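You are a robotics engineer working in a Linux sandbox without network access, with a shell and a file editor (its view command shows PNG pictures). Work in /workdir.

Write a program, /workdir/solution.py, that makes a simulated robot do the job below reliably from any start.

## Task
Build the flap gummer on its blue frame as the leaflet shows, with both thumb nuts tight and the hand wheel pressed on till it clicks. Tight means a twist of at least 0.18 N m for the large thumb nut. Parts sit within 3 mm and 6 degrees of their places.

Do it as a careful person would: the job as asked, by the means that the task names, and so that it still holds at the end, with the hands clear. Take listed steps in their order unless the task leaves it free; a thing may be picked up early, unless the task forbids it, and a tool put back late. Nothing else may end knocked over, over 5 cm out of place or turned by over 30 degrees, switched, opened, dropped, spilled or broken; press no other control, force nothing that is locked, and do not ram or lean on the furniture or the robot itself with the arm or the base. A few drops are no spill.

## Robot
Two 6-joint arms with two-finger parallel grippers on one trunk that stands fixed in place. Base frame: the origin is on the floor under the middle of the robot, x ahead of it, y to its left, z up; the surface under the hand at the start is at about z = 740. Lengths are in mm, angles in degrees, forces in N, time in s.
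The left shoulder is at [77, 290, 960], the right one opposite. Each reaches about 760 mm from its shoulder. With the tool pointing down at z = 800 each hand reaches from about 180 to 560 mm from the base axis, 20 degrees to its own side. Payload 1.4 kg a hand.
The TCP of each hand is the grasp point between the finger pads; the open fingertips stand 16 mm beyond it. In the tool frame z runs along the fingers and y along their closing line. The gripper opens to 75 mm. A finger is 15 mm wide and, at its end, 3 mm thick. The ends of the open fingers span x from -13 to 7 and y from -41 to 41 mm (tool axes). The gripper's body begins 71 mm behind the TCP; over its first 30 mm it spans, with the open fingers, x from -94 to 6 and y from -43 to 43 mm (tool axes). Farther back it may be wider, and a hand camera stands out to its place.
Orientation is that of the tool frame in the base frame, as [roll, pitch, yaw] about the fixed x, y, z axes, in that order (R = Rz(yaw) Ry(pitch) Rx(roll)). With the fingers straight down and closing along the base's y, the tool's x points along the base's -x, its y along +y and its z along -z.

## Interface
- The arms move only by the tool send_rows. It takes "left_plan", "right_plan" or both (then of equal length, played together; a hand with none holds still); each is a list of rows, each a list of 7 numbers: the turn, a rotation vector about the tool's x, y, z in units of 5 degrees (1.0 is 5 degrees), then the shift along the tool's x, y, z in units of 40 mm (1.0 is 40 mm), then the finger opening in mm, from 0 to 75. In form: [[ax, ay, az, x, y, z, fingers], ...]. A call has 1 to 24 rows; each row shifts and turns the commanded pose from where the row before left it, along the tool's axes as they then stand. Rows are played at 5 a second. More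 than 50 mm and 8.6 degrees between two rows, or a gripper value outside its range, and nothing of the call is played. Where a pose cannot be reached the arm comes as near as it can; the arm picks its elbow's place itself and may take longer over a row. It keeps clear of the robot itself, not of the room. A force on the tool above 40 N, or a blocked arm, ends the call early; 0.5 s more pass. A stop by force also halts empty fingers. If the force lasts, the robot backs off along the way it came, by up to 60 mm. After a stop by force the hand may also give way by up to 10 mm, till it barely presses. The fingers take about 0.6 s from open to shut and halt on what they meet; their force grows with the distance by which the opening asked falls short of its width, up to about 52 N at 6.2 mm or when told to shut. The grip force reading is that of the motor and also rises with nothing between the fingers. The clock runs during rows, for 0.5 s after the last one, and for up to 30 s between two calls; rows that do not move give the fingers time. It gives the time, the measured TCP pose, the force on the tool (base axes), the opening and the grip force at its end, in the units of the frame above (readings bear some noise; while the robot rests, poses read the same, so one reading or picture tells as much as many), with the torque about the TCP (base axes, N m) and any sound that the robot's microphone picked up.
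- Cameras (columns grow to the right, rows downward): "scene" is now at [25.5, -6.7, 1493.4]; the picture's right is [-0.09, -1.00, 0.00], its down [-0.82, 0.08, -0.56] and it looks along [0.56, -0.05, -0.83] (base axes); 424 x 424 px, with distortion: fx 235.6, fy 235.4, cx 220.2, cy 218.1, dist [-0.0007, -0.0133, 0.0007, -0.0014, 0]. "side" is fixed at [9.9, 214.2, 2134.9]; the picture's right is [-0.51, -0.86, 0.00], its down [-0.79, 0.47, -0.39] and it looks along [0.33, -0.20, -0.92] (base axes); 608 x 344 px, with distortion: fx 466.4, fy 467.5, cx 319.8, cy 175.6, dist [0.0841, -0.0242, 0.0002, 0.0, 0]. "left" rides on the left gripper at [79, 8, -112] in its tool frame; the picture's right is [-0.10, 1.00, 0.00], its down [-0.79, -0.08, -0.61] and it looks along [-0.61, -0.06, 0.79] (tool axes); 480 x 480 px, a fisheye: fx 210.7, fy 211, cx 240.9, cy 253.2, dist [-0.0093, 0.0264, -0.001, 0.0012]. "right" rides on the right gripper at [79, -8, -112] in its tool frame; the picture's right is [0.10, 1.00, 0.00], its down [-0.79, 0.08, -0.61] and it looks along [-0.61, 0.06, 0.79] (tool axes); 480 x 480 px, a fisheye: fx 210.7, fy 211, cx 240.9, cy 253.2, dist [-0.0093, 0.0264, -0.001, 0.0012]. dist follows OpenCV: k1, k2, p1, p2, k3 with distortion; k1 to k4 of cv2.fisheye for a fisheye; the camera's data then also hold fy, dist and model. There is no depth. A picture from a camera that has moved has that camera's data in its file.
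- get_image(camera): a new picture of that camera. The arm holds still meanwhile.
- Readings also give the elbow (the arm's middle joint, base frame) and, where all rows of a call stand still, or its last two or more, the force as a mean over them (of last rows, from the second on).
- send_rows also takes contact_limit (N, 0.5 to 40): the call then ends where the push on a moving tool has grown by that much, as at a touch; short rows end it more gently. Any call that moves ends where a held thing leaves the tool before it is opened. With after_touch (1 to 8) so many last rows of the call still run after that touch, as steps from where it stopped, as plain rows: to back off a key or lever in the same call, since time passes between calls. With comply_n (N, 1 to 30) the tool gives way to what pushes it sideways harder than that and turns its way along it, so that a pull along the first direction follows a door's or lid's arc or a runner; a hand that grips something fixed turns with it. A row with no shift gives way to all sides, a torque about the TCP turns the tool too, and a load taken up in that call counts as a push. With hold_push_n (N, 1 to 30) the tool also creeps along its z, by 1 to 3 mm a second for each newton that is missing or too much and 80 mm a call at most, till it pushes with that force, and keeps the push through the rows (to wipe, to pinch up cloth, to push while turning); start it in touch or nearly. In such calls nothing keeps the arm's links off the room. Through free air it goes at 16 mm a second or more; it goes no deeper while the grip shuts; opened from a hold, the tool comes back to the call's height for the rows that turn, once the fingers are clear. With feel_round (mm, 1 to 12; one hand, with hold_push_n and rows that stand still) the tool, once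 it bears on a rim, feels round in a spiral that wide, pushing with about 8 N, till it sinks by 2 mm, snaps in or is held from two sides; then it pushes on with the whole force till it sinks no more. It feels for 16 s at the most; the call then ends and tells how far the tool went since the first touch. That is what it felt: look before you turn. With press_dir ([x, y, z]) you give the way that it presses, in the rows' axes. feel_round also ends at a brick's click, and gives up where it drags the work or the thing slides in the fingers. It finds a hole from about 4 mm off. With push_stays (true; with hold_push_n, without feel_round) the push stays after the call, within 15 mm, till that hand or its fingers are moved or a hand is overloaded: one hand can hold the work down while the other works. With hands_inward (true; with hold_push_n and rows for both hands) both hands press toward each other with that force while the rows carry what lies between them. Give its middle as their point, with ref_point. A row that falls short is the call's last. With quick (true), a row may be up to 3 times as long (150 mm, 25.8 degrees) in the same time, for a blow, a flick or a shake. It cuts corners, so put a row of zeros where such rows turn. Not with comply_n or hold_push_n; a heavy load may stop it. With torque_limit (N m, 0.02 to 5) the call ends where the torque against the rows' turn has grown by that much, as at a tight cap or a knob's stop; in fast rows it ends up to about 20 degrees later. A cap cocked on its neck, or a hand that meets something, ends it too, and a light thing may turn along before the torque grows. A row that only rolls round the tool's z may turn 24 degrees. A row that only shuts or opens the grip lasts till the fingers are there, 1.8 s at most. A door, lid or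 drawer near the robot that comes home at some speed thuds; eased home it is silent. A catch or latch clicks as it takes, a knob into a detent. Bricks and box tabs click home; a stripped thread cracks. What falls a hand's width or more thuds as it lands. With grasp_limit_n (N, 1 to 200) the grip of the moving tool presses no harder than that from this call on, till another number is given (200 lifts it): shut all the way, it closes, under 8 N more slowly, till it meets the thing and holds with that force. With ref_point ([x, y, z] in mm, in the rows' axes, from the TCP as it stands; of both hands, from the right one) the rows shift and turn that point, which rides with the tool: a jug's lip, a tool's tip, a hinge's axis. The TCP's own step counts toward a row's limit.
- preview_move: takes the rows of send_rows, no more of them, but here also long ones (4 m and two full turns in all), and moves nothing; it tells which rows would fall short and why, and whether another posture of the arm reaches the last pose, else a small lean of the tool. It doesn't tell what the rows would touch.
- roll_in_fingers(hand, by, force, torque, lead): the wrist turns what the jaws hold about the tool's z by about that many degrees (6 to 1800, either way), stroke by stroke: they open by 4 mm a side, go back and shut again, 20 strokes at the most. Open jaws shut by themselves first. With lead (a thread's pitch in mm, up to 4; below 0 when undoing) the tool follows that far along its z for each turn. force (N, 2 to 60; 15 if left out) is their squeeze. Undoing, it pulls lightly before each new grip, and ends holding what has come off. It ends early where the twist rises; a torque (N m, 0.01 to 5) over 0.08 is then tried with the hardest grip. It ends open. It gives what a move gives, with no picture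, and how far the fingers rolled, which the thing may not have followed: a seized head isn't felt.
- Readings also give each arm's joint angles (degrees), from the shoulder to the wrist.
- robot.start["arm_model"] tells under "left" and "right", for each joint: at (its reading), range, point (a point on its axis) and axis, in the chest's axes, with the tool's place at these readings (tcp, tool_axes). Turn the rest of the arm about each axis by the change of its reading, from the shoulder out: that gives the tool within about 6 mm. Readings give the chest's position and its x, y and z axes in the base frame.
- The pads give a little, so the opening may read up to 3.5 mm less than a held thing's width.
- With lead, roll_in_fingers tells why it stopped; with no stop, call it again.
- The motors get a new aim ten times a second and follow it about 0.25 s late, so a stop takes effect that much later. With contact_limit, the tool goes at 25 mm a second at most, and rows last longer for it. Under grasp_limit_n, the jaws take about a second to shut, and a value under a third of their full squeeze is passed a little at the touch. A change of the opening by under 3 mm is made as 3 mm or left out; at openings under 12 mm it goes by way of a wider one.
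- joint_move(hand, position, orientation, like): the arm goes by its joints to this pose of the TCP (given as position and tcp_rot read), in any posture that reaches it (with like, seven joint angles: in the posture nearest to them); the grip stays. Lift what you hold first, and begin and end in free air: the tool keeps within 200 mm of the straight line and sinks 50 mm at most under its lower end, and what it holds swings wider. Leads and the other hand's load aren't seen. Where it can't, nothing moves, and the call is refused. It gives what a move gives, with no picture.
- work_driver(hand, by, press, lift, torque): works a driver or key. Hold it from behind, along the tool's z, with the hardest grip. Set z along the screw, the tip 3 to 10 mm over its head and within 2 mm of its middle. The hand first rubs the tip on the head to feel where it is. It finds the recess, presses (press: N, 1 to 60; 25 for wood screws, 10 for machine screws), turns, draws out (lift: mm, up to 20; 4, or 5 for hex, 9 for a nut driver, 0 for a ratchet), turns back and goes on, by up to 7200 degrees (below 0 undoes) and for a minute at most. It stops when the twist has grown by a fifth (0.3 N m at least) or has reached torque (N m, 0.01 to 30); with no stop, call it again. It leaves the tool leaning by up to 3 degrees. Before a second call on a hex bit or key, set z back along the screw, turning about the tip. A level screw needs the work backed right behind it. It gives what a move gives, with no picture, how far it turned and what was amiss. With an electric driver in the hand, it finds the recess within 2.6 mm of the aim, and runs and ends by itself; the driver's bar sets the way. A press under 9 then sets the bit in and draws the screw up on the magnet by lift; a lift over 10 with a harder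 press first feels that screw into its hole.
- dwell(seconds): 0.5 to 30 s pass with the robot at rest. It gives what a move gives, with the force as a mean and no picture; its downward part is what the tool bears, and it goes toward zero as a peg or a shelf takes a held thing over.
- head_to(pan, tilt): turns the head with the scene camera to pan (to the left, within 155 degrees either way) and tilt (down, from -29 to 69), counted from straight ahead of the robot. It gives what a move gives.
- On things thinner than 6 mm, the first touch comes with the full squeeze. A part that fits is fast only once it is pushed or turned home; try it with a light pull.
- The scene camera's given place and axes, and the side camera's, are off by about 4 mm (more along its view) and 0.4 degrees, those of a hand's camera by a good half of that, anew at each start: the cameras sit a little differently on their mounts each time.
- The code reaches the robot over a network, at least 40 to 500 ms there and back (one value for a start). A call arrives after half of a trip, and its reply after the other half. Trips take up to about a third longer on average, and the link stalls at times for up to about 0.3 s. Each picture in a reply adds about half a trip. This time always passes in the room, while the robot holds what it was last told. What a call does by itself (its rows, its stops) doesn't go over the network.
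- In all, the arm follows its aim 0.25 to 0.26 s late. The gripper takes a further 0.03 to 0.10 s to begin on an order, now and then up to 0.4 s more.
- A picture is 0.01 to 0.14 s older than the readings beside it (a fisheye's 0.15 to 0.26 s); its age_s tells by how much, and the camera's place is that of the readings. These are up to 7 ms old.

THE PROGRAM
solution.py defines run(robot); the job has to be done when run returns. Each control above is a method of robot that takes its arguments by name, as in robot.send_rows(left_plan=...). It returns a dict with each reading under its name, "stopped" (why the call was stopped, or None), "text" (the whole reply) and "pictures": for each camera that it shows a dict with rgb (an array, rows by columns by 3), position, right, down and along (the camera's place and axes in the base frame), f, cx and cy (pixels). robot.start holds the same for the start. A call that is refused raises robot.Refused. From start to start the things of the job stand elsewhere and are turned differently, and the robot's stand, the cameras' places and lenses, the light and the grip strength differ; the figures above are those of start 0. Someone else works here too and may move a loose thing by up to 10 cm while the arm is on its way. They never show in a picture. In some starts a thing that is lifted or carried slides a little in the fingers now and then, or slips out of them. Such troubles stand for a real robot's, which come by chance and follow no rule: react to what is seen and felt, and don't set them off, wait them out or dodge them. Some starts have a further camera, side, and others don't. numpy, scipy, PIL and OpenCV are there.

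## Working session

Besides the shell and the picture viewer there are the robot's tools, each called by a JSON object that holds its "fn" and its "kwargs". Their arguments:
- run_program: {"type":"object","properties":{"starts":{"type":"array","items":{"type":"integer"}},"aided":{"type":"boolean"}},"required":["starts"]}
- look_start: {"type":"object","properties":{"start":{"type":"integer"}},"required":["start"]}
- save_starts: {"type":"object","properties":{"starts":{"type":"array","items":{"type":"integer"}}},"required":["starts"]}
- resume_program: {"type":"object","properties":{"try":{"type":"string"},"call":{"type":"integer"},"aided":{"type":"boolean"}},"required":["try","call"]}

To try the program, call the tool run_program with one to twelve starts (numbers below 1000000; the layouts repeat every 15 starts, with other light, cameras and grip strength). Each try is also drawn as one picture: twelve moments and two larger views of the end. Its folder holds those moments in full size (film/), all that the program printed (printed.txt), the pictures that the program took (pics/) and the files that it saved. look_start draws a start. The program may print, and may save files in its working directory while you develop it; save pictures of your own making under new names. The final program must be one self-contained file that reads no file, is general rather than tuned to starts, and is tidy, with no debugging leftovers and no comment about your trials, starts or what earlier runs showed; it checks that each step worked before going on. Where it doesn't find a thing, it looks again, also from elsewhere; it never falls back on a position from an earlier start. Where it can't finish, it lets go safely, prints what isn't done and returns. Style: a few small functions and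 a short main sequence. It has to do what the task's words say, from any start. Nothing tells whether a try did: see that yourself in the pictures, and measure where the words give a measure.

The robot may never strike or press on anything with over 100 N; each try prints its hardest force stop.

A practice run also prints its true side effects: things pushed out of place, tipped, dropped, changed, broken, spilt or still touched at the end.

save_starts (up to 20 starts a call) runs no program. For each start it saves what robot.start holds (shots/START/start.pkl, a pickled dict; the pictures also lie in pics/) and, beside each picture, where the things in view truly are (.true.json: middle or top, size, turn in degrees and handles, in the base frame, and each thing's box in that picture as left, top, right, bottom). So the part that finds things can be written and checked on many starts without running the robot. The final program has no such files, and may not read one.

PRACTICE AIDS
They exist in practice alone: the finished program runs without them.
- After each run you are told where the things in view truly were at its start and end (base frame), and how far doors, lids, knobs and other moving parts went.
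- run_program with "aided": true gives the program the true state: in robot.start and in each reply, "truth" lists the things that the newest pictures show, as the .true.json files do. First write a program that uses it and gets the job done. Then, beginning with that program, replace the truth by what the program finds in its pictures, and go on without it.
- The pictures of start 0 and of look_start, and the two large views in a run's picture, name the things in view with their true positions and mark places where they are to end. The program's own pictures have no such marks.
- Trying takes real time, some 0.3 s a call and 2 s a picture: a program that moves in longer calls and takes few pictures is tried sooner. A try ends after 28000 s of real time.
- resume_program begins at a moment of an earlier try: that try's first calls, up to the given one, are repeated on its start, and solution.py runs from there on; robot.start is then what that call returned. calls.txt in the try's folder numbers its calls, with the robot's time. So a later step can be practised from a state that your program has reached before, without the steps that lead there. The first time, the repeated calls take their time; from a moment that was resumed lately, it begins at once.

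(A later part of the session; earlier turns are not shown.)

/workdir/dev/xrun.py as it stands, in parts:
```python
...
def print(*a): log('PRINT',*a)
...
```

{"fn": "run_program", "kwargs": {"starts": [120,121,122,123,124,125,126,127,128,129], "aided": false}}

```text
start 120: the program ran to its end; ended at 4303 s after 2180 calls; force stops 0; side effects: none; picture: runs/029_start120/film.png
truly, at the start (base frame, mm): gummer frame middle [578.0, 40.0, 809.0], turned -84.0 degrees; bearing block middle [441.0, 5.0, 756.0], turned 10.0 degrees; bearing block middle [706.0, -4.0, 756.0], turned -88.0 degrees; bearing block middle [544.0, -161.0, 756.0], turned 144.0 degrees; bearing block middle [482.0, -116.0, 756.0], turned -122.0 degrees; brass gumming roller middle [628.0, 358.0, 766.0], turned 152.0 degrees; red pressure roller middle [702.0, 328.0, 766.0], turned 152.0 degrees; paste trough middle [490.0, 264.0, 751.0], turned 107.0 degrees; wiper bar middle [388.0, 338.0, 751.0], turned -96.0 degrees; feed table middle [669.0, -313.0, 757.0], turned -58.0 degrees; guide fence middle [400.0, -93.0, 748.0], turned 135.0 degrees; cap plate middle [661.0, -180.0, 744.0], turned 72.0 degrees; rubber buffer middle [468.0, -199.0, 745.0], turned -131.0 degrees; guide fence middle [565.0, -443.0, 748.0], turned -89.0 degrees; cap plate middle [517.0, -348.0, 744.0], turned -21.0 degrees; rubber buffer middle [697.0, -424.0, 745.0], turned 19.0 degrees
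truly, at the end (base frame, mm): gummer frame middle [449.0, 173.0, 809.0], turned -90.0 degrees; bearing block middle [465.0, 264.0, 802.0], turned -90.0 degrees; bearing block middle [463.0, 84.0, 833.0], turned -90.0 degrees; bearing block middle [465.0, 264.0, 833.0], turned 90.0 degrees; bearing block middle [463.0, 84.0, 802.0], turned -90.0 degrees; brass gumming roller middle [464.0, 167.0, 796.0], turned 179.0 degrees; red pressure roller middle [464.0, 175.0, 827.0], turned 180.0 degrees; paste trough middle [463.0, 172.0, 775.0], turned 90.0 degrees; wiper bar middle [494.0, 172.0, 801.0], turned -90.0 degrees; feed table middle [411.0, 173.0, 809.0], turned -90.0 degrees; guide fence middle [412.0, 239.0, 820.0], turned -90.0 degrees; cap plate middle [463.0, 83.0, 854.0], turned 90.0 degrees; rubber buffer middle [484.0, 263.0, 864.0], turned -174.0 degrees; guide fence middle [411.0, 107.0, 820.0], turned -90.0 degrees; cap plate middle [465.0, 262.0, 854.0], turned 89.0 degrees; rubber buffer middle [484.0, 83.0, 864.0], turned 111.0 degrees

start 121: the program ran to its end; ended at 3078 s after 1398 calls; force stops 0; side effects: none; picture: runs/029_start121/film.png
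truly, at the start (base frame, mm): gummer frame middle [585.0, -46.0, 809.0], turned 86.0 degrees; bearing block middle [456.0, -95.0, 756.0], turned -155.0 degrees; bearing block middle [607.0, -198.0, 756.0], turned 172.0 degrees; bearing block middle [512.0, -218.0, 756.0], turned 75.0 degrees; bearing block middle [502.0, -399.0, 756.0], turned 99.0 degrees; brass gumming roller middle [555.0, 269.0, 766.0], turned -178.0 degrees; red pressure roller middle [634.0, 280.0, 766.0], turned -178.0 degrees; paste trough middle [412.0, 175.0, 751.0], turned -90.0 degrees; wiper bar middle [348.0, 170.0, 751.0], turned -88.0 degrees; feed table middle [578.0, -327.0, 757.0], turned -88.0 degrees; guide fence middle [353.0, -47.0, 748.0], turned 137.0 degrees; cap plate middle [314.0, -234.0, 744.0], turned -2.0 degrees; rubber buffer middle [334.0, -333.0, 745.0], turned 148.0 degrees; guide fence middle [377.0, -492.0, 748.0], turned -130.0 degrees; cap plate middle [445.0, -268.0, 744.0], turned -58.0 degrees; rubber buffer middle [470.0, 59.0, 745.0], turned 125.0 degrees
truly, at the end (base frame, mm): gummer frame middle [450.0, 2.0, 809.0], turned 95.0 degrees; bearing block middle [428.0, 90.0, 802.0], turned -85.0 degrees; bearing block middle [427.0, 91.0, 833.0], turned 95.0 degrees; bearing block middle [443.0, -89.0, 833.0], turned 95.0 degrees; bearing block middle [444.0, -89.0, 802.0], turned 95.0 degrees; brass gumming roller middle [436.0, 7.0, 796.0], turned 5.0 degrees; red pressure roller middle [435.0, 2.0, 827.0], turned 5.0 degrees; paste trough middle [435.0, 1.0, 775.0], turned -85.0 degrees; wiper bar middle [406.0, -4.0, 801.0], turned 95.0 degrees; feed table middle [488.0, 6.0, 809.0], turned -85.0 degrees; guide fence middle [482.0, 72.0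, 820.0], turned 95.0 degrees; cap plate middle [428.0, 90.0, 854.0], turned -85.0 degrees; rubber buffer middle [424.0, -91.0, 864.0], turned -62.0 degrees; guide fence middle [493.0, -60.0, 820.0], turned -85.0 degrees; cap plate middle [444.0, -88.0, 854.0], turned -85.0 degrees; rubber buffer middle [408.0, 89.0, 864.0], turned 124.0 degrees
Trying again, since the cap is out of reach.
Trying again, since the cap is out of reach.
Trying again, since the cap is not where it was.
Trying again, since the cap is not in the fingers as it was.
Trying again, since the cap is not in the fingers as it was.
Trying again, since the cap is not where it was.
Trying again, since the table is not where it was.

start 122: the program ran to its end; ended at 2308 s after 1132 calls; force stops 0; side effects: none; picture: runs/029_start122/film.png
truly, at the start (base frame, mm): gummer frame middle [538.0, -224.0, 809.0], turned 160.0 degrees; bearing block middle [376.0, -70.0, 756.0], turned -61.0 degrees; bearing block middle [326.0, -319.0, 756.0], turned 99.0 degrees; bearing block middle [319.0, -432.0, 756.0], turned 26.0 degrees; bearing block middle [467.0, -463.0, 756.0], turned 25.0 degrees; brass gumming roller middle [506.0, 45.0, 766.0], turned -178.0 degrees; red pressure roller middle [586.0, 55.0, 766.0], turned -178.0 degrees; paste trough middle [389.0, 50.0, 751.0], turned 89.0 degrees; wiper bar middle [310.0, 136.0, 751.0], turned 75.0 degrees; feed table middle [562.0, -493.0, 757.0], turned -92.0 degrees; guide fence middle [585.0, -361.0, 748.0], turned -102.0 degrees; cap plate middle [372.0, -560.0, 744.0], turned 108.0 degrees; rubber buffer middle [435.0, -80.0, 745.0], turned -126.0 degrees; guide fence middle [469.0, -532.0, 748.0], turned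 -115.0 degrees; cap plate middle [732.0, -533.0, 744.0], turned 85.0 degrees; rubber buffer middle [273.0, -28.0, 745.0], turned 28.0 degrees
truly, at the end (base frame, mm): gummer frame middle [399.0, -154.0, 809.0], turned 106.0 degrees; bearing block middle [360.0, -72.0, 802.0], turned -74.0 degrees; bearing block middle [359.0, -72.0, 833.0], turned 106.0 degrees; bearing block middle [410.0, -245.0, 833.0], turned 106.0 degrees; bearing block middle [411.0, -245.0, 802.0], turned 106.0 degrees; brass gumming roller middle [383.0, -152.0, 796.0], turned 16.0 degrees; red pressure roller middle [384.0, -157.0, 827.0], turned -164.0 degrees; paste trough middle [384.0, -159.0, 775.0], turned 106.0 degrees; wiper bar middle [357.0, -167.0, 801.0], turned 106.0 degrees; feed table middle [435.0, -144.0, 809.0], turned -74.0 degrees; guide fence middle [416.0, -80.0, 820.0], turned -73.0 degrees; cap plate middle [411.0, -244.0, 854.0], turned -74.0 degrees; rubber buffer middle [390.0, -250.0, 864.0], turned 129.0 degrees; guide fence middle [454.0, -207.0, 820.0], turned 106.0 degrees; cap plate middle [360.0, -71.0, 854.0], turned 106.0 degrees; rubber buffer middle [339.0, -77.0, 864.0], turned 9.0 degrees

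start 123: the program ran to its end; ended at 2489 s after 1233 calls; force stops 0; side effects: none; picture: runs/029_start123/film.png
truly, at the start (base frame, mm): gummer frame middle [546.0, -4.0, 809.0], turned 13.0 degrees; bearing block middle [349.0, 77.0, 756.0], turned 25.0 degrees; bearing block middle [267.0, 110.0, 756.0], turned -62.0 degrees; bearing block middle [475.0, 140.0, 756.0], turned -151.0 degrees; bearing block middle [326.0, -356.0, 756.0], turned -77.0 degrees; brass gumming roller middle [521.0, 295.0, 766.0], turned -179.0 degrees; red pressure roller middle [601.0, 304.0, 766.0], turned -179.0 degrees; paste trough middle [405.0, 297.0, 751.0], turned -88.0 degrees; wiper bar middle [316.0, 328.0, 751.0], turned -76.0 degrees; feed table middle [595.0, -344.0, 757.0], turned -97.0 degrees; guide fence middle [533.0, -463.0, 748.0], turned -6.0 degrees; cap plate middle [297.0, -7.0, 744.0], turned 32.0 degrees; rubber buffer middle [546.0, -215.0, 745.0], turned 132.0 degrees; guide fence middle [389.0, -497.0, 748.0], turned -162.0 degrees; cap plate middle [472.0, -255.0, 744.0], turned -160.0 degrees; rubber buffer middle [468.0, -366.0, 745.0], turned 134.0 degrees
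truly, at the end (base frame, mm): gummer frame middle [443.0, 46.0, 809.0], turned 78.0 degrees; bearing block middle [448.0, 137.0, 802.0], turned 78.0 degrees; bearing block middle [447.0, 138.0, 833.0], turned 78.0 degrees; bearing block middle [411.0, -40.0, 802.0], turned -102.0 degrees; bearing block middle [411.0, -39.0, 833.0], turned -102.0 degrees; brass gumming roller middle [431.0, 55.0, 796.0], turned -12.0 degrees; red pressure roller middle [428.0, 50.0, 827.0], turned -12.0 degrees; paste trough middle [428.0, 49.0, 775.0], turned -102.0 degrees; wiper bar middle [400.0, 55.0, 801.0], turned 78.0 degrees; feed table middle [481.0, 39.0, 809.0], turned -102.0 degrees; guide fence middle [494.0, 103.0, 820.0], turned -99.0 degrees; cap plate middle [448.0, 137.0, 854.0], turned 79.0 degrees; rubber buffer middle [428.0, 142.0, 864.0], turned -49.0 degrees; guide fence middle [467.0, -26.0, 820.0], turned -102.0 degrees; cap plate middle [412.0, -39.0, 854.0], turned -101.0 degrees; rubber buffer middle [392.0, -35.0, 864.0], turned -153.0 degrees

start 124: the program ran to its end; ended at 2378 s after 1061 calls; force stops 0; side effects: none; picture: runs/029_start124/film.png
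truly, at the start (base frame, mm): gummer frame middle [538.0, -131.0, 809.0], turned -70.0 degrees; bearing block middle [357.0, -68.0, 756.0], turned -26.0 degrees; bearing block middle [320.0, -253.0, 756.0], turned 88.0 degrees; bearing block middle [371.0, -236.0, 756.0], turned -145.0 degrees; bearing block middle [377.0, -129.0, 756.0], turned 140.0 degrees; brass gumming roller middle [481.0, 129.0, 766.0], turned 170.0 degrees; red pressure roller middle [561.0, 123.0, 766.0], turned 170.0 degrees; paste trough middle [758.0, 140.0, 751.0], turned 56.0 degrees; wiper bar middle [364.0, 232.0, 751.0], turned 101.0 degrees; feed table middle [567.0, -422.0, 757.0], turned -117.0 degrees; guide fence middle [561.0, -302.0, 748.0], turned -119.0 degrees; cap plate middle [528.0, -579.0, 744.0], turned 1.0 degrees; rubber buffer middle [356.0, 44.0, 745.0], turned 12.0 degrees; guide fence middle [361.0, -584.0, 748.0], turned -176.0 degrees; cap plate middle [292.0, -524.0, 744.0], turned 149.0 degrees; rubber buffer middle [629.0, -282.0, 745.0], turned 18.0 degrees
truly, at the end (base frame, mm): gummer frame middle [409.0, -123.0, 809.0], turned -84.0 degrees; bearing block middle [433.0, -211.0, 802.0], turned -84.0 degrees; bearing block middle [414.0, -32.0, 833.0], turned 96.0 degrees; bearing block middle [434.0, -212.0, 833.0], turned 96.0 degrees; bearing block middle [414.0, -32.0, 802.0], turned -84.0 degrees; brass gumming roller middle [425.0, -128.0, 796.0], turned -174.0 degrees; red pressure roller middle [424.0, -121.0, 827.0], turned -174.0 degrees; paste trough middle [423.0, -123.0, 775.0], turned 96.0 degrees; wiper bar middle [454.0, -119.0, 801.0], turned -84.0 degrees; feed table middle [371.0, -127.0, 809.0], turned 96.0 degrees; guide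 fence middle [379.0, -193.0, 820.0], turned -84.0 degrees; cap plate middle [433.0, -212.0, 854.0], turned 96.0 degrees; rubber buffer middle [434.0, -30.0, 864.0], turned 166.0 degrees; guide fence middle [365.0, -62.0, 820.0], turned 96.0 degrees; cap plate middle [414.0, -32.0, 854.0], turned 96.0 degrees; rubber buffer middle [452.0, -209.0, 864.0], turned -8.0 degrees

start 125: the program ran to its end; ended at 2509 s after 1183 calls; force stops 0; side effects: none; picture: runs/029_start125/film.png
truly, at the start (base frame, mm): gummer frame middle [567.0, -58.0, 809.0], turned -176.0 degrees; bearing block middle [404.0, -105.0, 756.0], turned 145.0 degrees; bearing block middle [400.0, 103.0, 756.0], turned -10.0 degrees; bearing block middle [586.0, -226.0, 756.0], turned -8.0 degrees; bearing block middle [762.0, -229.0, 756.0], turned -118.0 degrees; brass gumming roller middle [563.0, 285.0, 766.0], turned -179.0 degrees; red pressure roller middle [643.0, 295.0, 766.0], turned -179.0 degrees; paste trough middle [463.0, 295.0, 751.0], turned -95.0 degrees; wiper bar middle [342.0, 293.0, 751.0], turned -91.0 degrees; feed table middle [703.0, -363.0, 757.0], turned -61.0 degrees; guide fence middle [567.0, -398.0, 748.0], turned 137.0 degrees; cap plate middle [351.0, -456.0, 744.0], turned 20.0 degrees; rubber buffer middle [508.0, -215.0, 745.0], turned -95.0 degrees; guide fence middle [369.0, -221.0, 748.0], turned 149.0 degrees; cap plate middle [415.0, -372.0, 744.0], turned -155.0 degrees; rubber buffer middle [332.0, -43.0, 745.0], turned 41.0 degrees
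truly, at the end (base frame, mm): gummer frame middle [447.0, 2.0, 809.0], turned 92.0 degrees; bearing block middle [435.0, -89.0, 802.0], turned 92.0 degrees; bearing block middle [429.0, 91.0, 802.0], turned 92.0 degrees; bearing block middle [435.0, -89.0, 833.0], turned -88.0 degrees; bearing block middle [429.0, 92.0, 833.0], turned -88.0 degrees; brass gumming roller middle [432.0, 8.0, 796.0], turned 2.0 degrees; red pressure roller middle [431.0, 0.0, 827.0], turned -178.0 degrees; paste trough middle [431.0, 2.0, 775.0], turned 92.0 degrees; wiper bar middle [402.0, 0.0, 801.0], turned 92.0 degrees; feed table middle [485.0, 4.0, 809.0], turned 92.0 degrees; guide fence middle [482.0, 69.0, 820.0], turned 92.0 degrees; cap plate middle [429.0, 92.0, 854.0], turned 92.0 degrees; rubber buffer middle [415.0, -88.0, 864.0], turned -98.0 degrees; guide fence middle [486.0, -62.0, 820.0], turned -89.0 degrees; cap plate middle [436.0, -87.0, 854.0], turned -89.0 degrees; rubber buffer middle [410.0, 91.0, 864.0], turned -137.0 degrees

start 126: the program ran to its end; ended at 2278 s after 1117 calls; force stops 0; side effects: none; picture: runs/029_start126/film.png
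truly, at the start (base frame, mm): gummer frame middle [548.0, -88.0, 809.0], turned -89.0 degrees; bearing block middle [482.0, 85.0, 756.0], turned 178.0 degrees; bearing block middle [571.0, 97.0, 756.0], turned -142.0 degrees; bearing block middle [670.0, -3.0, 756.0], turned 170.0 degrees; bearing block middle [405.0, -38.0, 756.0], turned -12.0 degrees; brass gumming roller middle [555.0, 265.0, 766.0], turned 169.0 degrees; red pressure roller middle [635.0, 258.0, 766.0], turned 169.0 degrees; paste trough middle [438.0, 252.0, 751.0], turned -94.0 degrees; wiper bar middle [359.0, 183.0, 751.0], turned 85.0 degrees; feed table middle [523.0, -403.0, 757.0], turned -97.0 degrees; guide fence middle [331.0, -516.0, 748.0], turned -12.0 degrees; cap plate middle [511.0, -273.0, 744.0], turned -143.0 degrees; rubber buffer middle [421.0, 21.0, 745.0], turned 146.0 degrees; guide fence middle [356.0, -289.0, 748.0], turned 93.0 degrees; cap plate middle [462.0, -550.0, 744.0], turned 144.0 degrees; rubber buffer middle [647.0, -276.0, 745.0], turned -8.0 degrees
truly, at the end (base frame, mm): gummer frame middle [418.0, -31.0, 809.0], turned -94.0 degrees; bearing block middle [439.0, 58.0, 802.0], turned -94.0 degrees; bearing block middle [439.0, 58.0, 833.0], turned -94.0 degrees; bearing block middle [426.0, -122.0, 833.0], turned 86.0 degrees; bearing block middle [426.0, -122.0, 802.0], turned -94.0 degrees; brass gumming roller middle [432.0, -38.0, 796.0], turned -5.0 degrees; red pressure roller middle [433.0, -31.0, 827.0], turned 176.0 degrees; paste trough middle [431.0, -32.0, 775.0], turned -94.0 degrees; wiper bar middle [463.0, -34.0, 801.0], turned -94.0 degrees; feed table middle [381.0, -28.0, 809.0], turned -94.0 degrees; guide fence middle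 [375.0, -95.0, 820.0], turned 86.0 degrees; cap plate middle [425.0, -123.0, 854.0], turned -95.0 degrees; rubber buffer middle [458.0, 55.0, 864.0], turned -88.0 degrees; guide fence middle [386.0, 37.0, 820.0], turned 85.0 degrees; cap plate middle [439.0, 57.0, 854.0], turned -95.0 degrees; rubber buffer middle [445.0, -124.0, 864.0], turned -118.0 degrees

start 127: the program ran to its end; ended at 2959 s after 1311 calls; force stops 0; side effects: none; picture: runs/029_start127/film.png
truly, at the start (base frame, mm): gummer frame middle [603.0, -186.0, 809.0], turned -6.0 degrees; bearing block middle [671.0, -46.0, 756.0], turned 20.0 degrees; bearing block middle [538.0, -26.0, 756.0], turned 85.0 degrees; bearing block middle [351.0, -329.0, 756.0], turned 35.0 degrees; bearing block middle [451.0, -419.0, 756.0], turned 159.0 degrees; brass gumming roller middle [546.0, 162.0, 766.0], turned -178.0 degrees; red pressure roller middle [626.0, 172.0, 766.0], turned -178.0 degrees; paste trough middle [425.0, 172.0, 751.0], turned -88.0 degrees; wiper bar middle [349.0, 185.0, 751.0], turned -91.0 degrees; feed table middle [571.0, -366.0, 757.0], turned -79.0 degrees; guide fence middle [436.0, -320.0, 748.0], turned 84.0 degrees; cap plate middle [392.0, -549.0, 744.0], turned 58.0 degrees; rubber buffer middle [592.0, -499.0, 745.0], turned 46.0 degrees; guide fence middle [705.0, -333.0, 748.0], turned 93.0 degrees; cap plate middle [659.0, -505.0, 744.0], turned -102.0 degrees; rubber buffer middle [482.0, -470.0, 745.0], turned 43.0 degrees
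truly, at the end (base frame, mm): gummer frame middle [423.0, -17.0, 809.0], turned 109.0 degrees; bearing block middle [380.0, 64.0, 833.0], turned 109.0 degrees; bearing block middle [381.0, 63.0, 802.0], turned 109.0 degrees; bearing block middle [438.0, -108.0, 833.0], turned 109.0 degrees; bearing block middle [438.0, -108.0, 802.0], turned 109.0 degrees; brass gumming roller middle [408.0, -16.0, 796.0], turned 19.0 degrees; red pressure roller middle [409.0, -24.0, 827.0], turned 19.0 degrees; paste trough middle [409.0, -23.0, 775.0], turned -71.0 degrees; wiper bar middle [382.0, -33.0, 801.0], turned 109.0 degrees; feed table middle [459.0, -6.0, 809.0], turned 109.0 degrees; guide fence middle [480.0, -68.0, 820.0], turned 108.0 degrees; cap plate middle [438.0, -107.0, 854.0], turned -71.0 degrees; rubber buffer middle [362.0, 56.0, 864.0], turned 87.0 degrees; guide fence middle [438.0, 58.0, 820.0], turned 109.0 degrees; cap plate middle [381.0, 63.0, 854.0], turned 109.0 degrees; rubber buffer middle [419.0, -114.0, 864.0], turned -4.0 degrees
Trying again, since the brass roller is not where it was.

start 128: the program ran to its end; ended at 2159 s after 1106 calls; force stops 0; side effects: none; picture: runs/029_start128/film.png
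truly, at the start (base frame, mm): gummer frame middle [459.0, -15.0, 809.0], turned -86.0 degrees; bearing block middle [588.0, 20.0, 756.0], turned -122.0 degrees; bearing block middle [285.0, -4.0, 756.0], turned -121.0 degrees; bearing block middle [524.0, -268.0, 756.0], turned -84.0 degrees; bearing block middle [265.0, -275.0, 756.0], turned 117.0 degrees; brass gumming roller middle [459.0, 277.0, 766.0], turned -173.0 degrees; red pressure roller middle [537.0, 295.0, 766.0], turned -173.0 degrees; paste trough middle [358.0, 313.0, 751.0], turned -84.0 degrees; wiper bar middle [249.0, 309.0, 751.0], turned -114.0 degrees; feed table middle [428.0, -355.0, 757.0], turned -117.0 degrees; guide fence middle [307.0, -518.0, 748.0], turned 76.0 degrees; cap plate middle [598.0, -280.0, 744.0], turned 85.0 degrees; rubber buffer middle [301.0, -89.0, 745.0], turned -180.0 degrees; guide fence middle [317.0, -364.0, 748.0], turned -168.0 degrees; cap plate middle [260.0, -431.0, 744.0], turned -100.0 degrees; rubber buffer middle [315.0, -235.0, 745.0], turned 100.0 degrees
truly, at the end (base frame, mm): gummer frame middle [401.0, -8.0, 809.0], turned -82.0 degrees; bearing block middle [427.0, -95.0, 802.0], turned -82.0 degrees; bearing block middle [428.0, -95.0, 833.0], turned 98.0 degrees; bearing block middle [403.0, 84.0, 802.0], turned -82.0 degrees; bearing block middle [403.0, 83.0, 833.0], turned -82.0 degrees; brass gumming roller middle [416.0, -12.0, 796.0], turned 8.0 degrees; red pressure roller middle [416.0, -6.0, 827.0], turned -172.0 degrees; paste trough middle [414.0, -5.0, 775.0], turned 98.0 degrees; wiper bar middle [445.0, -2.0, 801.0], turned -82.0 degrees; feed table middle [364.0, -13.0, 809.0], turned -82.0 degrees; guide fence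 middle [354.0, 52.0, 820.0], turned 98.0 degrees; cap plate middle [403.0, 83.0, 854.0], turned 98.0 degrees; rubber buffer middle [422.0, 86.0, 864.0], turned 35.0 degrees; guide fence middle [372.0, -79.0, 820.0], turned -82.0 degrees; cap plate middle [428.0, -95.0, 854.0], turned 97.0 degrees; rubber buffer middle [447.0, -91.0, 864.0], turned -164.0 degrees
Trying again, since the block is not where it was.
Trying again, since the block is not where it was.

start 129: the program ran to its end; ended at 2636 s after 1155 calls; force stops 0; side effects: none; picture: runs/029_start129/film.png
truly, at the start (base frame, mm): gummer frame middle [423.0, 399.0, 809.0], turned -45.0 degrees; bearing block middle [255.0, 387.0, 756.0], turned -144.0 degrees; bearing block middle [550.0, 494.0, 756.0], turned -164.0 degrees; bearing block middle [280.0, 260.0, 756.0], turned 89.0 degrees; bearing block middle [491.0, 544.0, 756.0], turned -136.0 degrees; brass gumming roller middle [263.0, 629.0, 766.0], turned -112.0 degrees; red pressure roller middle [286.0, 706.0, 766.0], turned -112.0 degrees; paste trough middle [153.0, 540.0, 751.0], turned -56.0 degrees; wiper bar middle [37.0, 510.0, 751.0], turned 133.0 degrees; feed table middle [792.0, 302.0, 757.0], turned -48.0 degrees; guide fence middle [552.0, 338.0, 748.0], turned 129.0 degrees; cap plate middle [400.0, 245.0, 744.0], turned 179.0 degrees; rubber buffer middle [476.0, 56.0, 745.0], turned -151.0 degrees; guide fence middle [688.0, 77.0, 748.0], turned -90.0 degrees; cap plate middle [625.0, 171.0, 744.0], turned 63.0 degrees; rubber buffer middle [513.0, 263.0, 745.0], turned 66.0 degrees
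truly, at the end (base frame, mm): gummer frame middle [358.0, 434.0, 809.0], turned -89.0 degrees; bearing block middle [374.0, 345.0, 802.0], turned -90.0 degrees; bearing block middle [372.0, 525.0, 833.0], turned -89.0 degrees; bearing block middle [374.0, 344.0, 833.0], turned 91.0 degrees; bearing block middle [372.0, 525.0, 802.0], turned -89.0 degrees; brass gumming roller middle [373.0, 428.0, 796.0], turned 0.0 degrees; red pressure roller middle [374.0, 433.0, 827.0], turned 1.0 degrees; paste trough middle [372.0, 433.0, 775.0], turned -89.0 degrees; wiper bar middle [403.0, 435.0, 801.0], turned -89.0 degrees; feed table middle [321.0, 433.0, 809.0], turned 90.0 degrees; guide fence middle [320.0, 499.0, 820.0], turned 91.0 degrees; cap plate middle [372.0, 525.0, 854.0], turned -89.0 degrees; rubber buffer middle [394.0, 344.0, 864.0], turned 157.0 degrees; guide fence middle [322.0, 368.0, 820.0], turned -89.0 degrees; cap plate middle [373.0, 344.0, 854.0], turned 91.0 degrees; rubber buffer middle [392.0, 525.0, 864.0], turned 159.0 degrees
Trying again, since the fingers did not get the wiper.
Trying again, since the fingers did not get the wiper.
Trying again, since the wiper is not where it was.
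Trying again, since the fingers did not get the wiper.
Trying again, since the table is not where it was.
```

```bash
cd /workdir; ls runs/029_start120 runs/029_start120/film; ls runs/029_start120/pics | wc -l; sed -n '1,6p;2170,2182p' runs/029_start120/calls.txt | cut -c1-260; cmp solution.py runs/029_start120/solution.py && echo same; grep -c -i -E "snap|click" runs/029_start12*/calls.txt
```

```text
runs/029_start120:
calls.txt
film
film.png
pics
printed.txt
solution.py

runs/029_start120/film:
00_0s.png
01_78s.png
02_225s.png
03_445s.png
04_851s.png
05_1164s.png
06_1431s.png
07_1960s.png
08_2683s.png
09_3300s.png
10_3851s.png
11_4303s.png
958
1 4.4 s send_rows
2 5.2 s joint_move
3 10.8 s send_rows
4 13.4 s send_rows
5 14.2 s joint_move
6 14.3 s get_image
2170 4283.8 s send_rows
2171 4285.2 s send_rows
2172 4288.4 s send_rows
2173 4290.3 s send_rows
2174 4291.9 s send_rows
2175 4293.1 s send_rows
2176 4295.3 s send_rows
2177 4295.4 s get_image
2178 4301.1 s send_rows
2179 4302.3 s send_rows
2180 4303.1 s joint_move
same
runs/029_start120/calls.txt:0
runs/029_start121/calls.txt:0
runs/029_start122/calls.txt:0
runs/029_start123/calls.txt:0
runs/029_start124/calls.txt:0
runs/029_start125/calls.txt:0
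runs/029_start126/calls.txt:0
runs/029_start127/calls.txt:0
runs/029_start128/calls.txt:0
runs/029_start129/calls.txt:0
```

View /workdir/runs/029_start120/film.png

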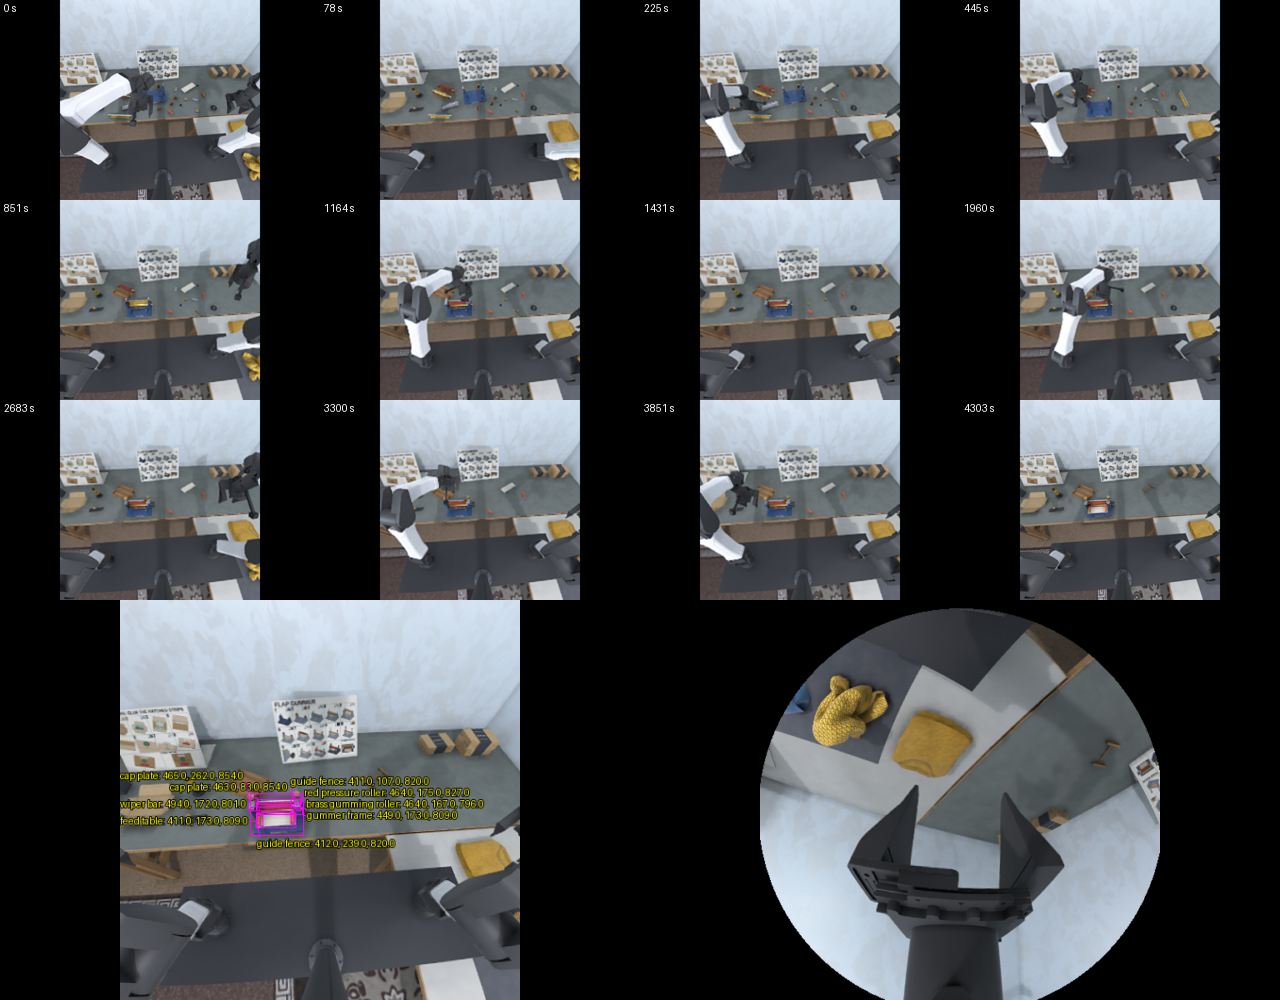

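```bash
cd /workdir; ls runs/029_start120/pics | sort -n | tail -4; cat > /tmp/end.py <<'EOF'
import glob,os,cv2,numpy as np,sys
def pics(s): return sorted(glob.glob(f'/workdir/runs/029_start{s}/pics/*.png'),key=lambda f:int(os.path.basename(f).split('_')[0]))
ims=[]
for s in map(int,sys.argv[2:]):
    f=pics(s)[-int(sys.argv[1])];im=cv2.imread(f);cv2.putText(im,f'{s} {os.path.basename(f)[:-4]}',(5,20),0,.6,(0,255,255),2);ims.append(im)
while len(ims)%4: ims.append(ims[0]*0)
cv2.imwrite('/tmp/o.png',np.vstack([np.hstack(ims[i:i+4]) for i in range(0,len(ims),4)]))
EOF
./py /tmp/end.py 1 120 121 122 123 124 125 126 127 128 129
cat > /tmp/m.py <<'EOF'
import numpy as np
E={
120:((449,173,-90),"b465,264,802,-90 b463,84,833,-90 b465,264,833,90 b463,84,802,-90 B464,167,796,179 R464,175,827,180 t463,172,775,90 w494,172,801,-90 T411,173,809,-90 f412,239,820,-90 c463,83,854,90 u484,263,864,0 f411,107,820,-90 c465,262,854,89 u484,83,864,0"),
121:((450,2,95),"b428,90,802,-85 b427,91,833,95 b443,-89,833,95 b444,-89,802,95 B436,7,796,5 R435,2,827,5 t435,1,775,-85 w406,-4,801,95 T488,6,809,-85 f482,72,820,95 c428,90,854,-85 u424,-91,864,0 f493,-60,820,-85 c444,-88,854,-85 u408,89,864,0"),
122:((399,-154,106),"b360,-72,802,-74 b359,-72,833,106 b410,-245,833,106 b411,-245,802,106 B383,-152,796,16 R384,-157,827,-164 t384,-159,775,106 w357,-167,801,106 T435,-144,809,-74 f416,-80,820,-73 c411,-244,854,-74 u390,-250,864,0 f454,-207,820,106 c360,-71,854,106 u339,-77,864,0"),
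123:((443,46,78),"b448,137,802,78 b447,138,833,78 b411,-40,802,-102 b411,-39,833,-102 B431,55,796,-12 R428,50,827,-12 t428,49,775,-102 w400,55,801,78 T481,39,809,-102 f494,103,820,-99 c448,137,854,79 u428,142,864,0 f467,-26,820,-102 c412,-39,854,-101 u392,-35,864,0"),
124:((409,-123,-84),"b433,-211,802,-84 b414,-32,833,96 b434,-212,833,96 b414,-32,802,-84 B425,-128,796,-174 R424,-121,827,-174 t423,-123,775,96 w454,-119,801,-84 T371,-127,809,96 f379,-193,820,-84 c433,-212,854,96 u434,-30,864,0 f365,-62,820,96 c414,-32,854,96 u452,-209,864,0"),
125:((447,2,92),"b435,-89,802,92 b429,91,802,92 b435,-89,833,-88 b429,92,833,-88 B432,8,796,2 R431,0,827,-178 t431,2,775,92 w402,0,801,92 T485,4,809,92 f482,69,820,92 c429,92,854,92 u415,-88,864,0 f486,-62,820,-89 c436,-87,854,-89 u410,91,864,0"),
126:((418,-31,-94),"b439,58,802,-94 b439,58,833,-94 b426,-122,833,86 b426,-122,802,-94 B432,-38,796,-5 R433,-31,827,176 t431,-32,775,-94 w463,-34,801,-94 T381,-28,809,-94 f375,-95,820,86 c425,-123,854,-95 u458,55,864,0 f386,37,820,85 c439,57,854,-95 u445,-124,864,0"),
127:((423,-17,109),"b380,64,833,109 b381,63,802,109 b438,-108,833,109 b438,-108,802,109 B408,-16,796,19 R409,-24,827,19 t409,-23,775,-71 w382,-33,801,109 T459,-6,809,109 f480,-68,820,108 c438,-107,854,-71 u362,56,864,0 f438,58,820,109 c381,63,854,109 u419,-114,864,0"),
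128:((401,-8,-82),"b427,-95,802,-82 b428,-95,833,98 b403,84,802,-82 b403,83,833,-82 B416,-12,796,8 R416,-6,827,-172 t414,-5,775,98 w445,-2,801,-82 T364,-13,809,-82 f354,52,820,98 c403,83,854,98 u422,86,864,0 f372,-79,820,-82 c428,-95,854,97 u447,-91,864,0"),
129:((358,434,-89),"b374,345,802,-90 b372,525,833,-89 b374,344,833,91 b372,525,802,-89 B373,428,796,0 R374,433,827,1 t372,433,775,-89 w403,435,801,-89 T321,433,809,90 f320,499,820,91 c372,525,854,-89 u394,344,864,0 f322,368,820,-89 c373,344,854,91 u392,525,864,0")}
rows={}
for s,((x,y,a),t) in E.items():
    c,n=np.cos(np.radians(a)),np.sin(np.radians(a))
    for w in t.split():
        X,Y,Z,A=map(float,w[1:].split(','));u,v=c*(X-x)+n*(Y-y),-n*(X-x)+c*(Y-y)
        rows.setdefault(w[0]+(str(int(Z)) if w[0]=='b' else ''),[]).append((abs(u) if w[0] in 'bcuf' else u,v,Z,0 if w[0]=='u' else (A-a+45)%90-45))
for k,r in rows.items(): r=np.array(r);print(k,'min',r.min(0).round(1),'max',r.max(0).round(1))
EOF
python3 /tmp/m.py
```

```text
2248_left.json
2248_left.png
2256_left.json
2256_left.png
b802 min [ 89.   13.4 802.   -1. ] max [ 91.  16. 802.   0.]
b833 min [ 89.   13.6 833.    0. ] max [ 91.1  16.  833.    0. ]
B min [  5.8  13.5 796.   -1. ] max [  6.6  15.4 796.    0. ]
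R min [ -2.1  14.9 827.    0. ] max [  1.3  16.1 827.    0. ]
t min [ -1.2  13.  775.    0. ] max [  1.5  16.  775.    0. ]
w min [ -2.1  43.9 801.    0. ] max [  1.   45.2 801.    0. ]
T min [ -1.3 -38.6 809.   -1. ] max [  1.1 -37.  809.    0. ]
f min [ 65.3 -38.6 820.   -1. ] max [ 66.9 -36.7 820.    3. ]
c min [ 88.6  12.7 854.   -1. ] max [ 91.3  16.  854.    1. ]
u min [ 88.6  33.  864.    0. ] max [ 90.9  36.5 864.    0. ]
```

View /tmp/o.png

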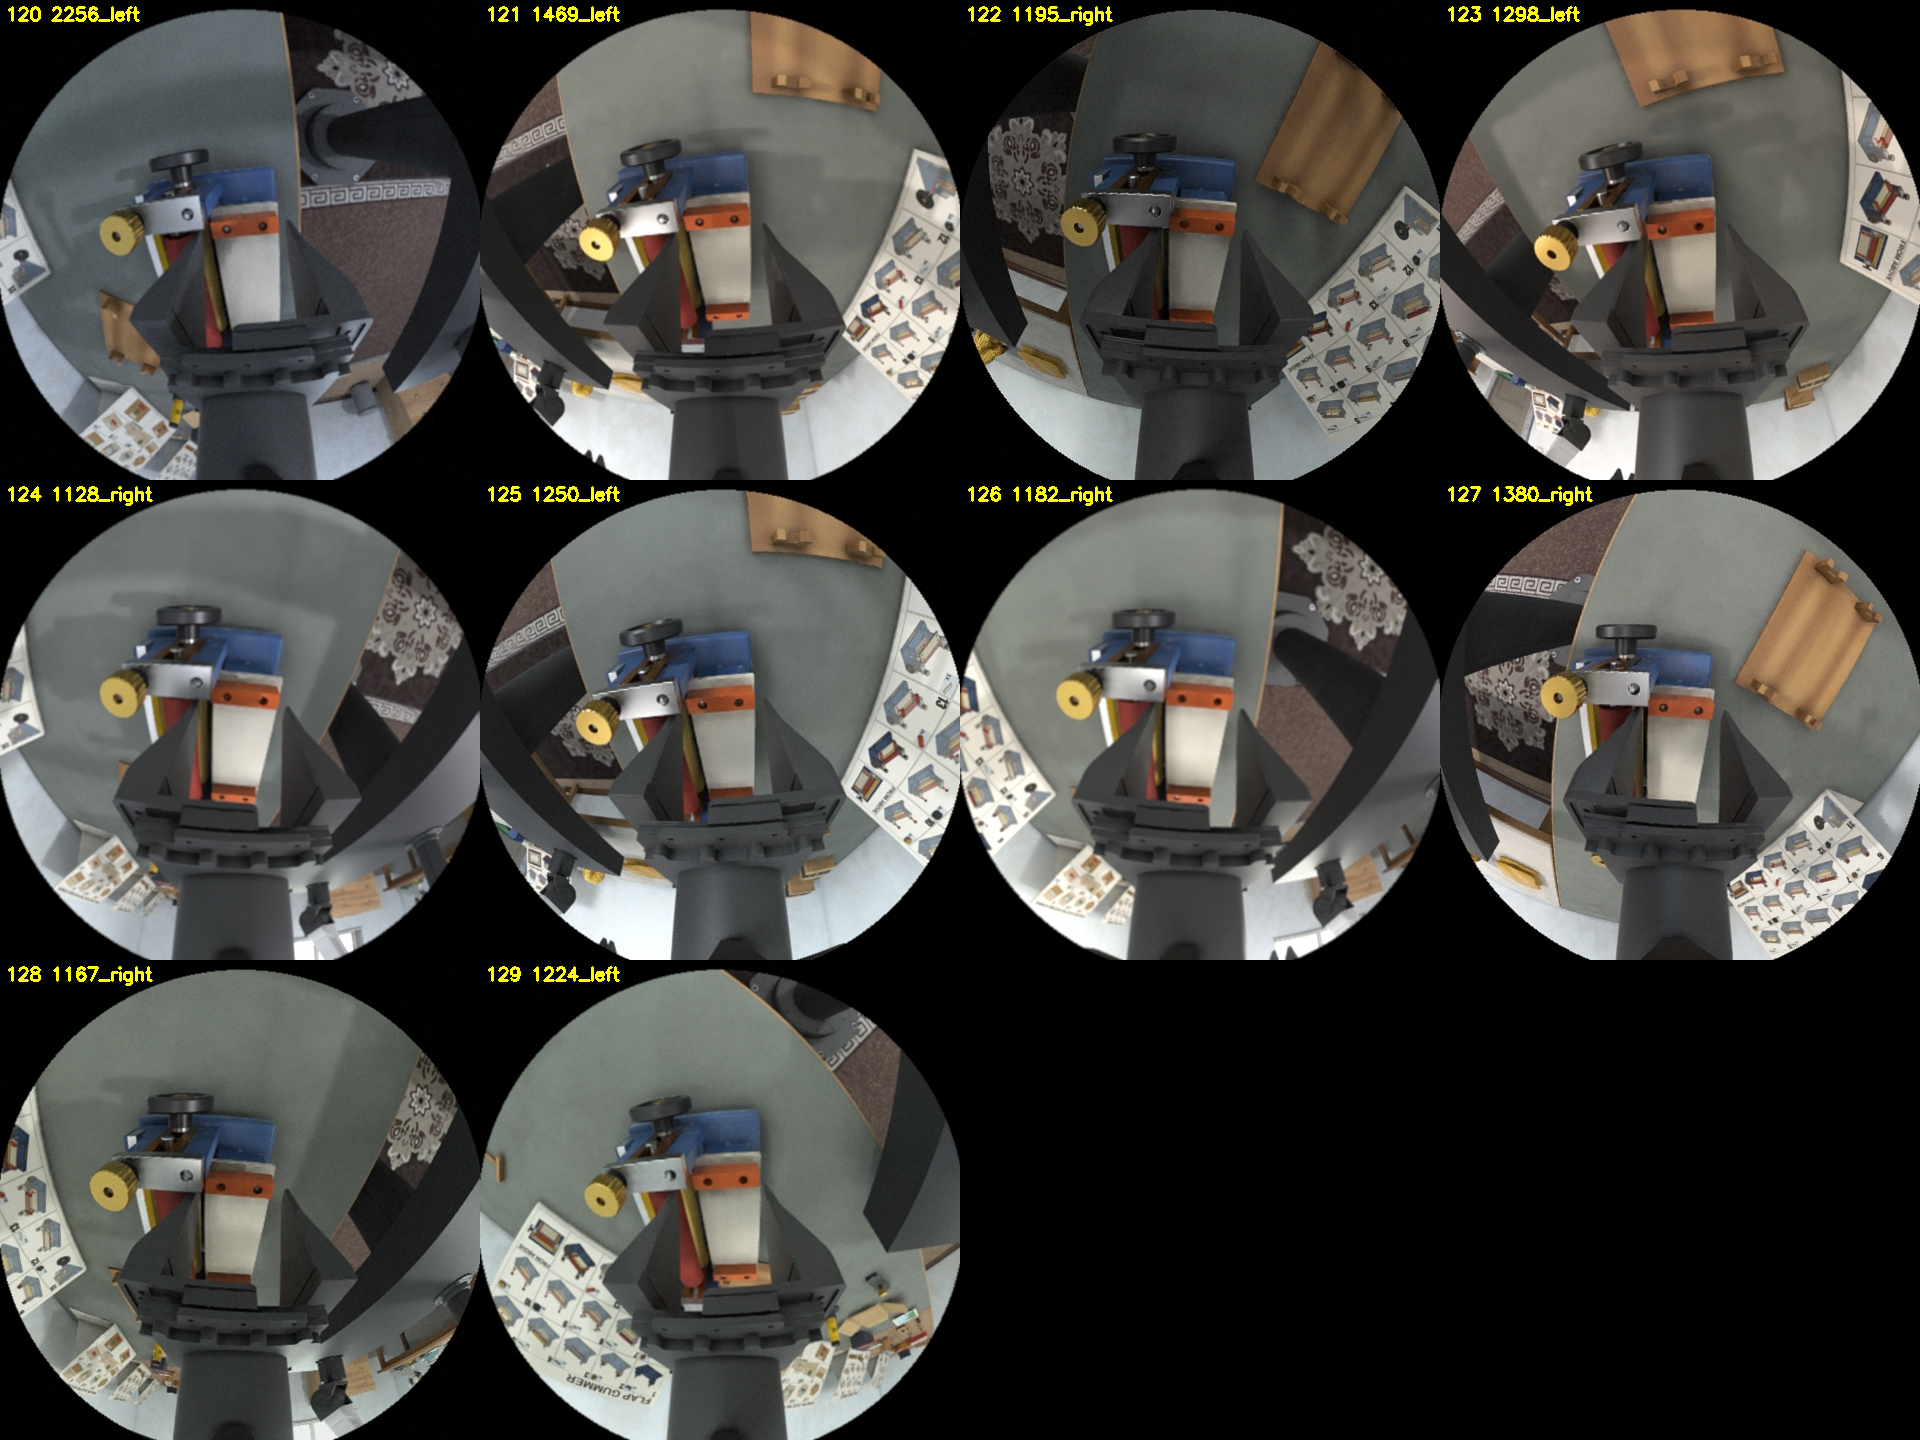

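```bash
cd /workdir; sed -n 1,75p src/c_vision.py; grep -n "def fake" -A10 dev/*.py | head -30; cat runs/029_start120/pics/2256_left.json | head -c 700; for s in 120 121 122 123 124 125 126 127 128 129; do echo $s $(ls runs/029_start$s/pics/*.png | wc -l) $(grep -c get_image runs/029_start$s/calls.txt); done
```

```text
# ---------------------------------------------------------------- seeing

def tint(rgb):
    red, green, blue = np.moveaxis(rgb, -1, 0)
    light = (red + green + blue) / 3 + .2
    return np.stack([(red - blue) / light, (green - (red + blue) / 2) / light, np.log(np.maximum(light, .1) / 1.2)], -1)


def cast(scene, rays):
    """Depth, colour and normal at which rays from the camera meet the scene: (shape, pose in the camera) pairs."""
    normals = np.vstack([shape.normals @ where[:3, :3].T for shape, where in scene]).astype(np.float32)
    offsets = np.concatenate([shape.offsets + shape.normals @ where[:3, :3].T @ where[:3, 3] for shape, where in scene])
    solids = [solid for shape, _ in scene for solid in shape.solids]
    first = np.cumsum([0] + [len(solid.offsets) for solid in solids[:-1]])
    slope = rays.astype(np.float32) @ normals.T + np.float32(1e-9)
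    reach, far = (offsets - .03).astype(np.float32) / slope, np.float32(1e9)
    enter = np.where(slope < 0, reach, -far)
    near = np.maximum.reduceat(enter, first, 1)
    near[(near > np.minimum.reduceat(np.where(slope < 0, far, reach), first, 1)) | (near < 0)] = far
    depth, colours = near.min(1), np.array([solid.colour for solid in solids])
    return depth, np.where(depth < far, colours[near.argmin(1)], 0), normals[(enter == depth[:, None]).argmax(1)]


class View:
    """A picture of a hand's fisheye camera, balanced on the grey gripper so that the bench is about 1, 1, 1."""

    def __init__(self, picture, hand):
        self.hand, self.joints = hand, hand.joints
        self.focal, self.centre = np.float32([(picture["f"], picture["fy"]), (picture["cx"], picture["cy"])])
        self.bend = np.float32([*picture["dist"][::-1], 1])
        self.gripper = Shape(*finger(-1, hand.gap, 1.2), *finger(1, hand.gap, 1.2), *PALM, step=50)
        grey = picture["rgb"][400:450, 215:265].mean((0, 1)) + 1
        self.white = 100 * grey / grey.mean() * [1.025, 1.01, .965]
        self.raw = picture["rgb"]

    @property
    @functools.lru_cache(5)
    def rgb(self):
        return np.float32(self.raw / self.white)

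    @property
    def pose(self):
        return self.hand.tool_at(self.joints) @ self.hand.mount

    def project(self, points):
        """Pixels of points in the camera's axes."""
        off = norm(points[..., :2])[..., None] + 1e-9
        angle = np.arctan2(off, points[..., 2:])
        return points[..., :2] / off * angle * np.polyval(self.bend, angle ** 2) * self.focal + self.centre

    def rays(self, pixels):
        flat = (pixels - self.centre) / self.focal
        angle = off = norm(flat)[..., None] + 1e-9
        for _ in range(8):
            angle = off / np.polyval(self.bend, angle ** 2)
        return np.concatenate([flat / off * np.sin(angle), np.cos(angle)], -1)

    def inside(self, pixels):
        return ((pixels > 3) & (pixels < len(self.raw) - 4)).all(-1) & (norm(pixels - self.centre) < 235)

    def hidden(self, pixels):
        """Whether the gripper covers these pixels."""
        mask = np.zeros(self.raw.shape[:2], np.uint8)
        for solid in self.gripper.solids:
            for face in solid.faces:
                cv2.fillConvexPoly(mask, self.project(carry(inv(self.hand.mount), face)).round().astype(np.int32), 1)
        return cv2.remap(cv2.dilate(mask, np.ones((11, 11))), pixels.astype(np.float32), None, cv2.INTER_NEAREST) > 0

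    def sample(self, pixels, smooth=cv2.INTER_LINEAR):
        return cv2.remap(self.rgb, pixels.astype(np.float32), None, smooth)

    def scene(self, shape, where, others):
        """The shape, the gripper and such other things as lie in line with the shape, in the camera's axes."""
        if others is None:
dev/off.py:6:def fake(name,mount):
dev/off.py-7-    h=Hand.__new__(Hand);h.name=name;h.side=1 if name=='left' else -1;h.offsets=np.zeros(6);h.mount=mount;return h
dev/off.py-8-def load(s):
dev/off.py-9-    log,_,tr=pickle.load(open(f'/workdir/runs/007_start{s}/log.pkl','rb'));H={};V=[];th={}
dev/off.py-10-    for e in log:
dev/off.py-11-        h=H.setdefault(e['hand'],fake(e['hand'],e['mount']));h.joints,h.gap=e['q'],e['gap'];V.append(View(e['pic'],h));V[-1].raw=e['pic']['rgb']
dev/off.py-12-        for t in e['truth']: th[(t['name'],round(t['centre'][0]/9),round(t['centre'][1]/9))]=t
dev/off.py-13-    return H,V,[(NM.get(t['name'],t['name']),np.array(t['centre']),t['yaw']) for t in th.values()]
dev/off.py-14-def overlay(view,items,zoom=1,crop=False,size=500):
dev/off.py-15-    im=(255*np.clip(view.rgb*view.white/255,0,1)**.7).astype(np.uint8);E=[]
dev/off.py-16-    for shape,where,others in items:
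{"position": [403.7, 49.3, 982.2], "right": [-0.9971, 0.0665, -0.0353], "down": [0.0432, 0.8893, 0.4552], "along": [0.0617, 0.4525, -0.8897], "f": 210.7, "cx": 240.9, "cy": 253.2, "fy": 211.0, "dist": [-0.0093, 0.0264, -0.001, 0.0012], "model": "fisheye", "age_s": 0.171}120 479 475
121 242 238
122 219 215
123 229 225
124 189 185
125 203 199
126 199 195
127 251 247
128 194 190
129 211 207
```

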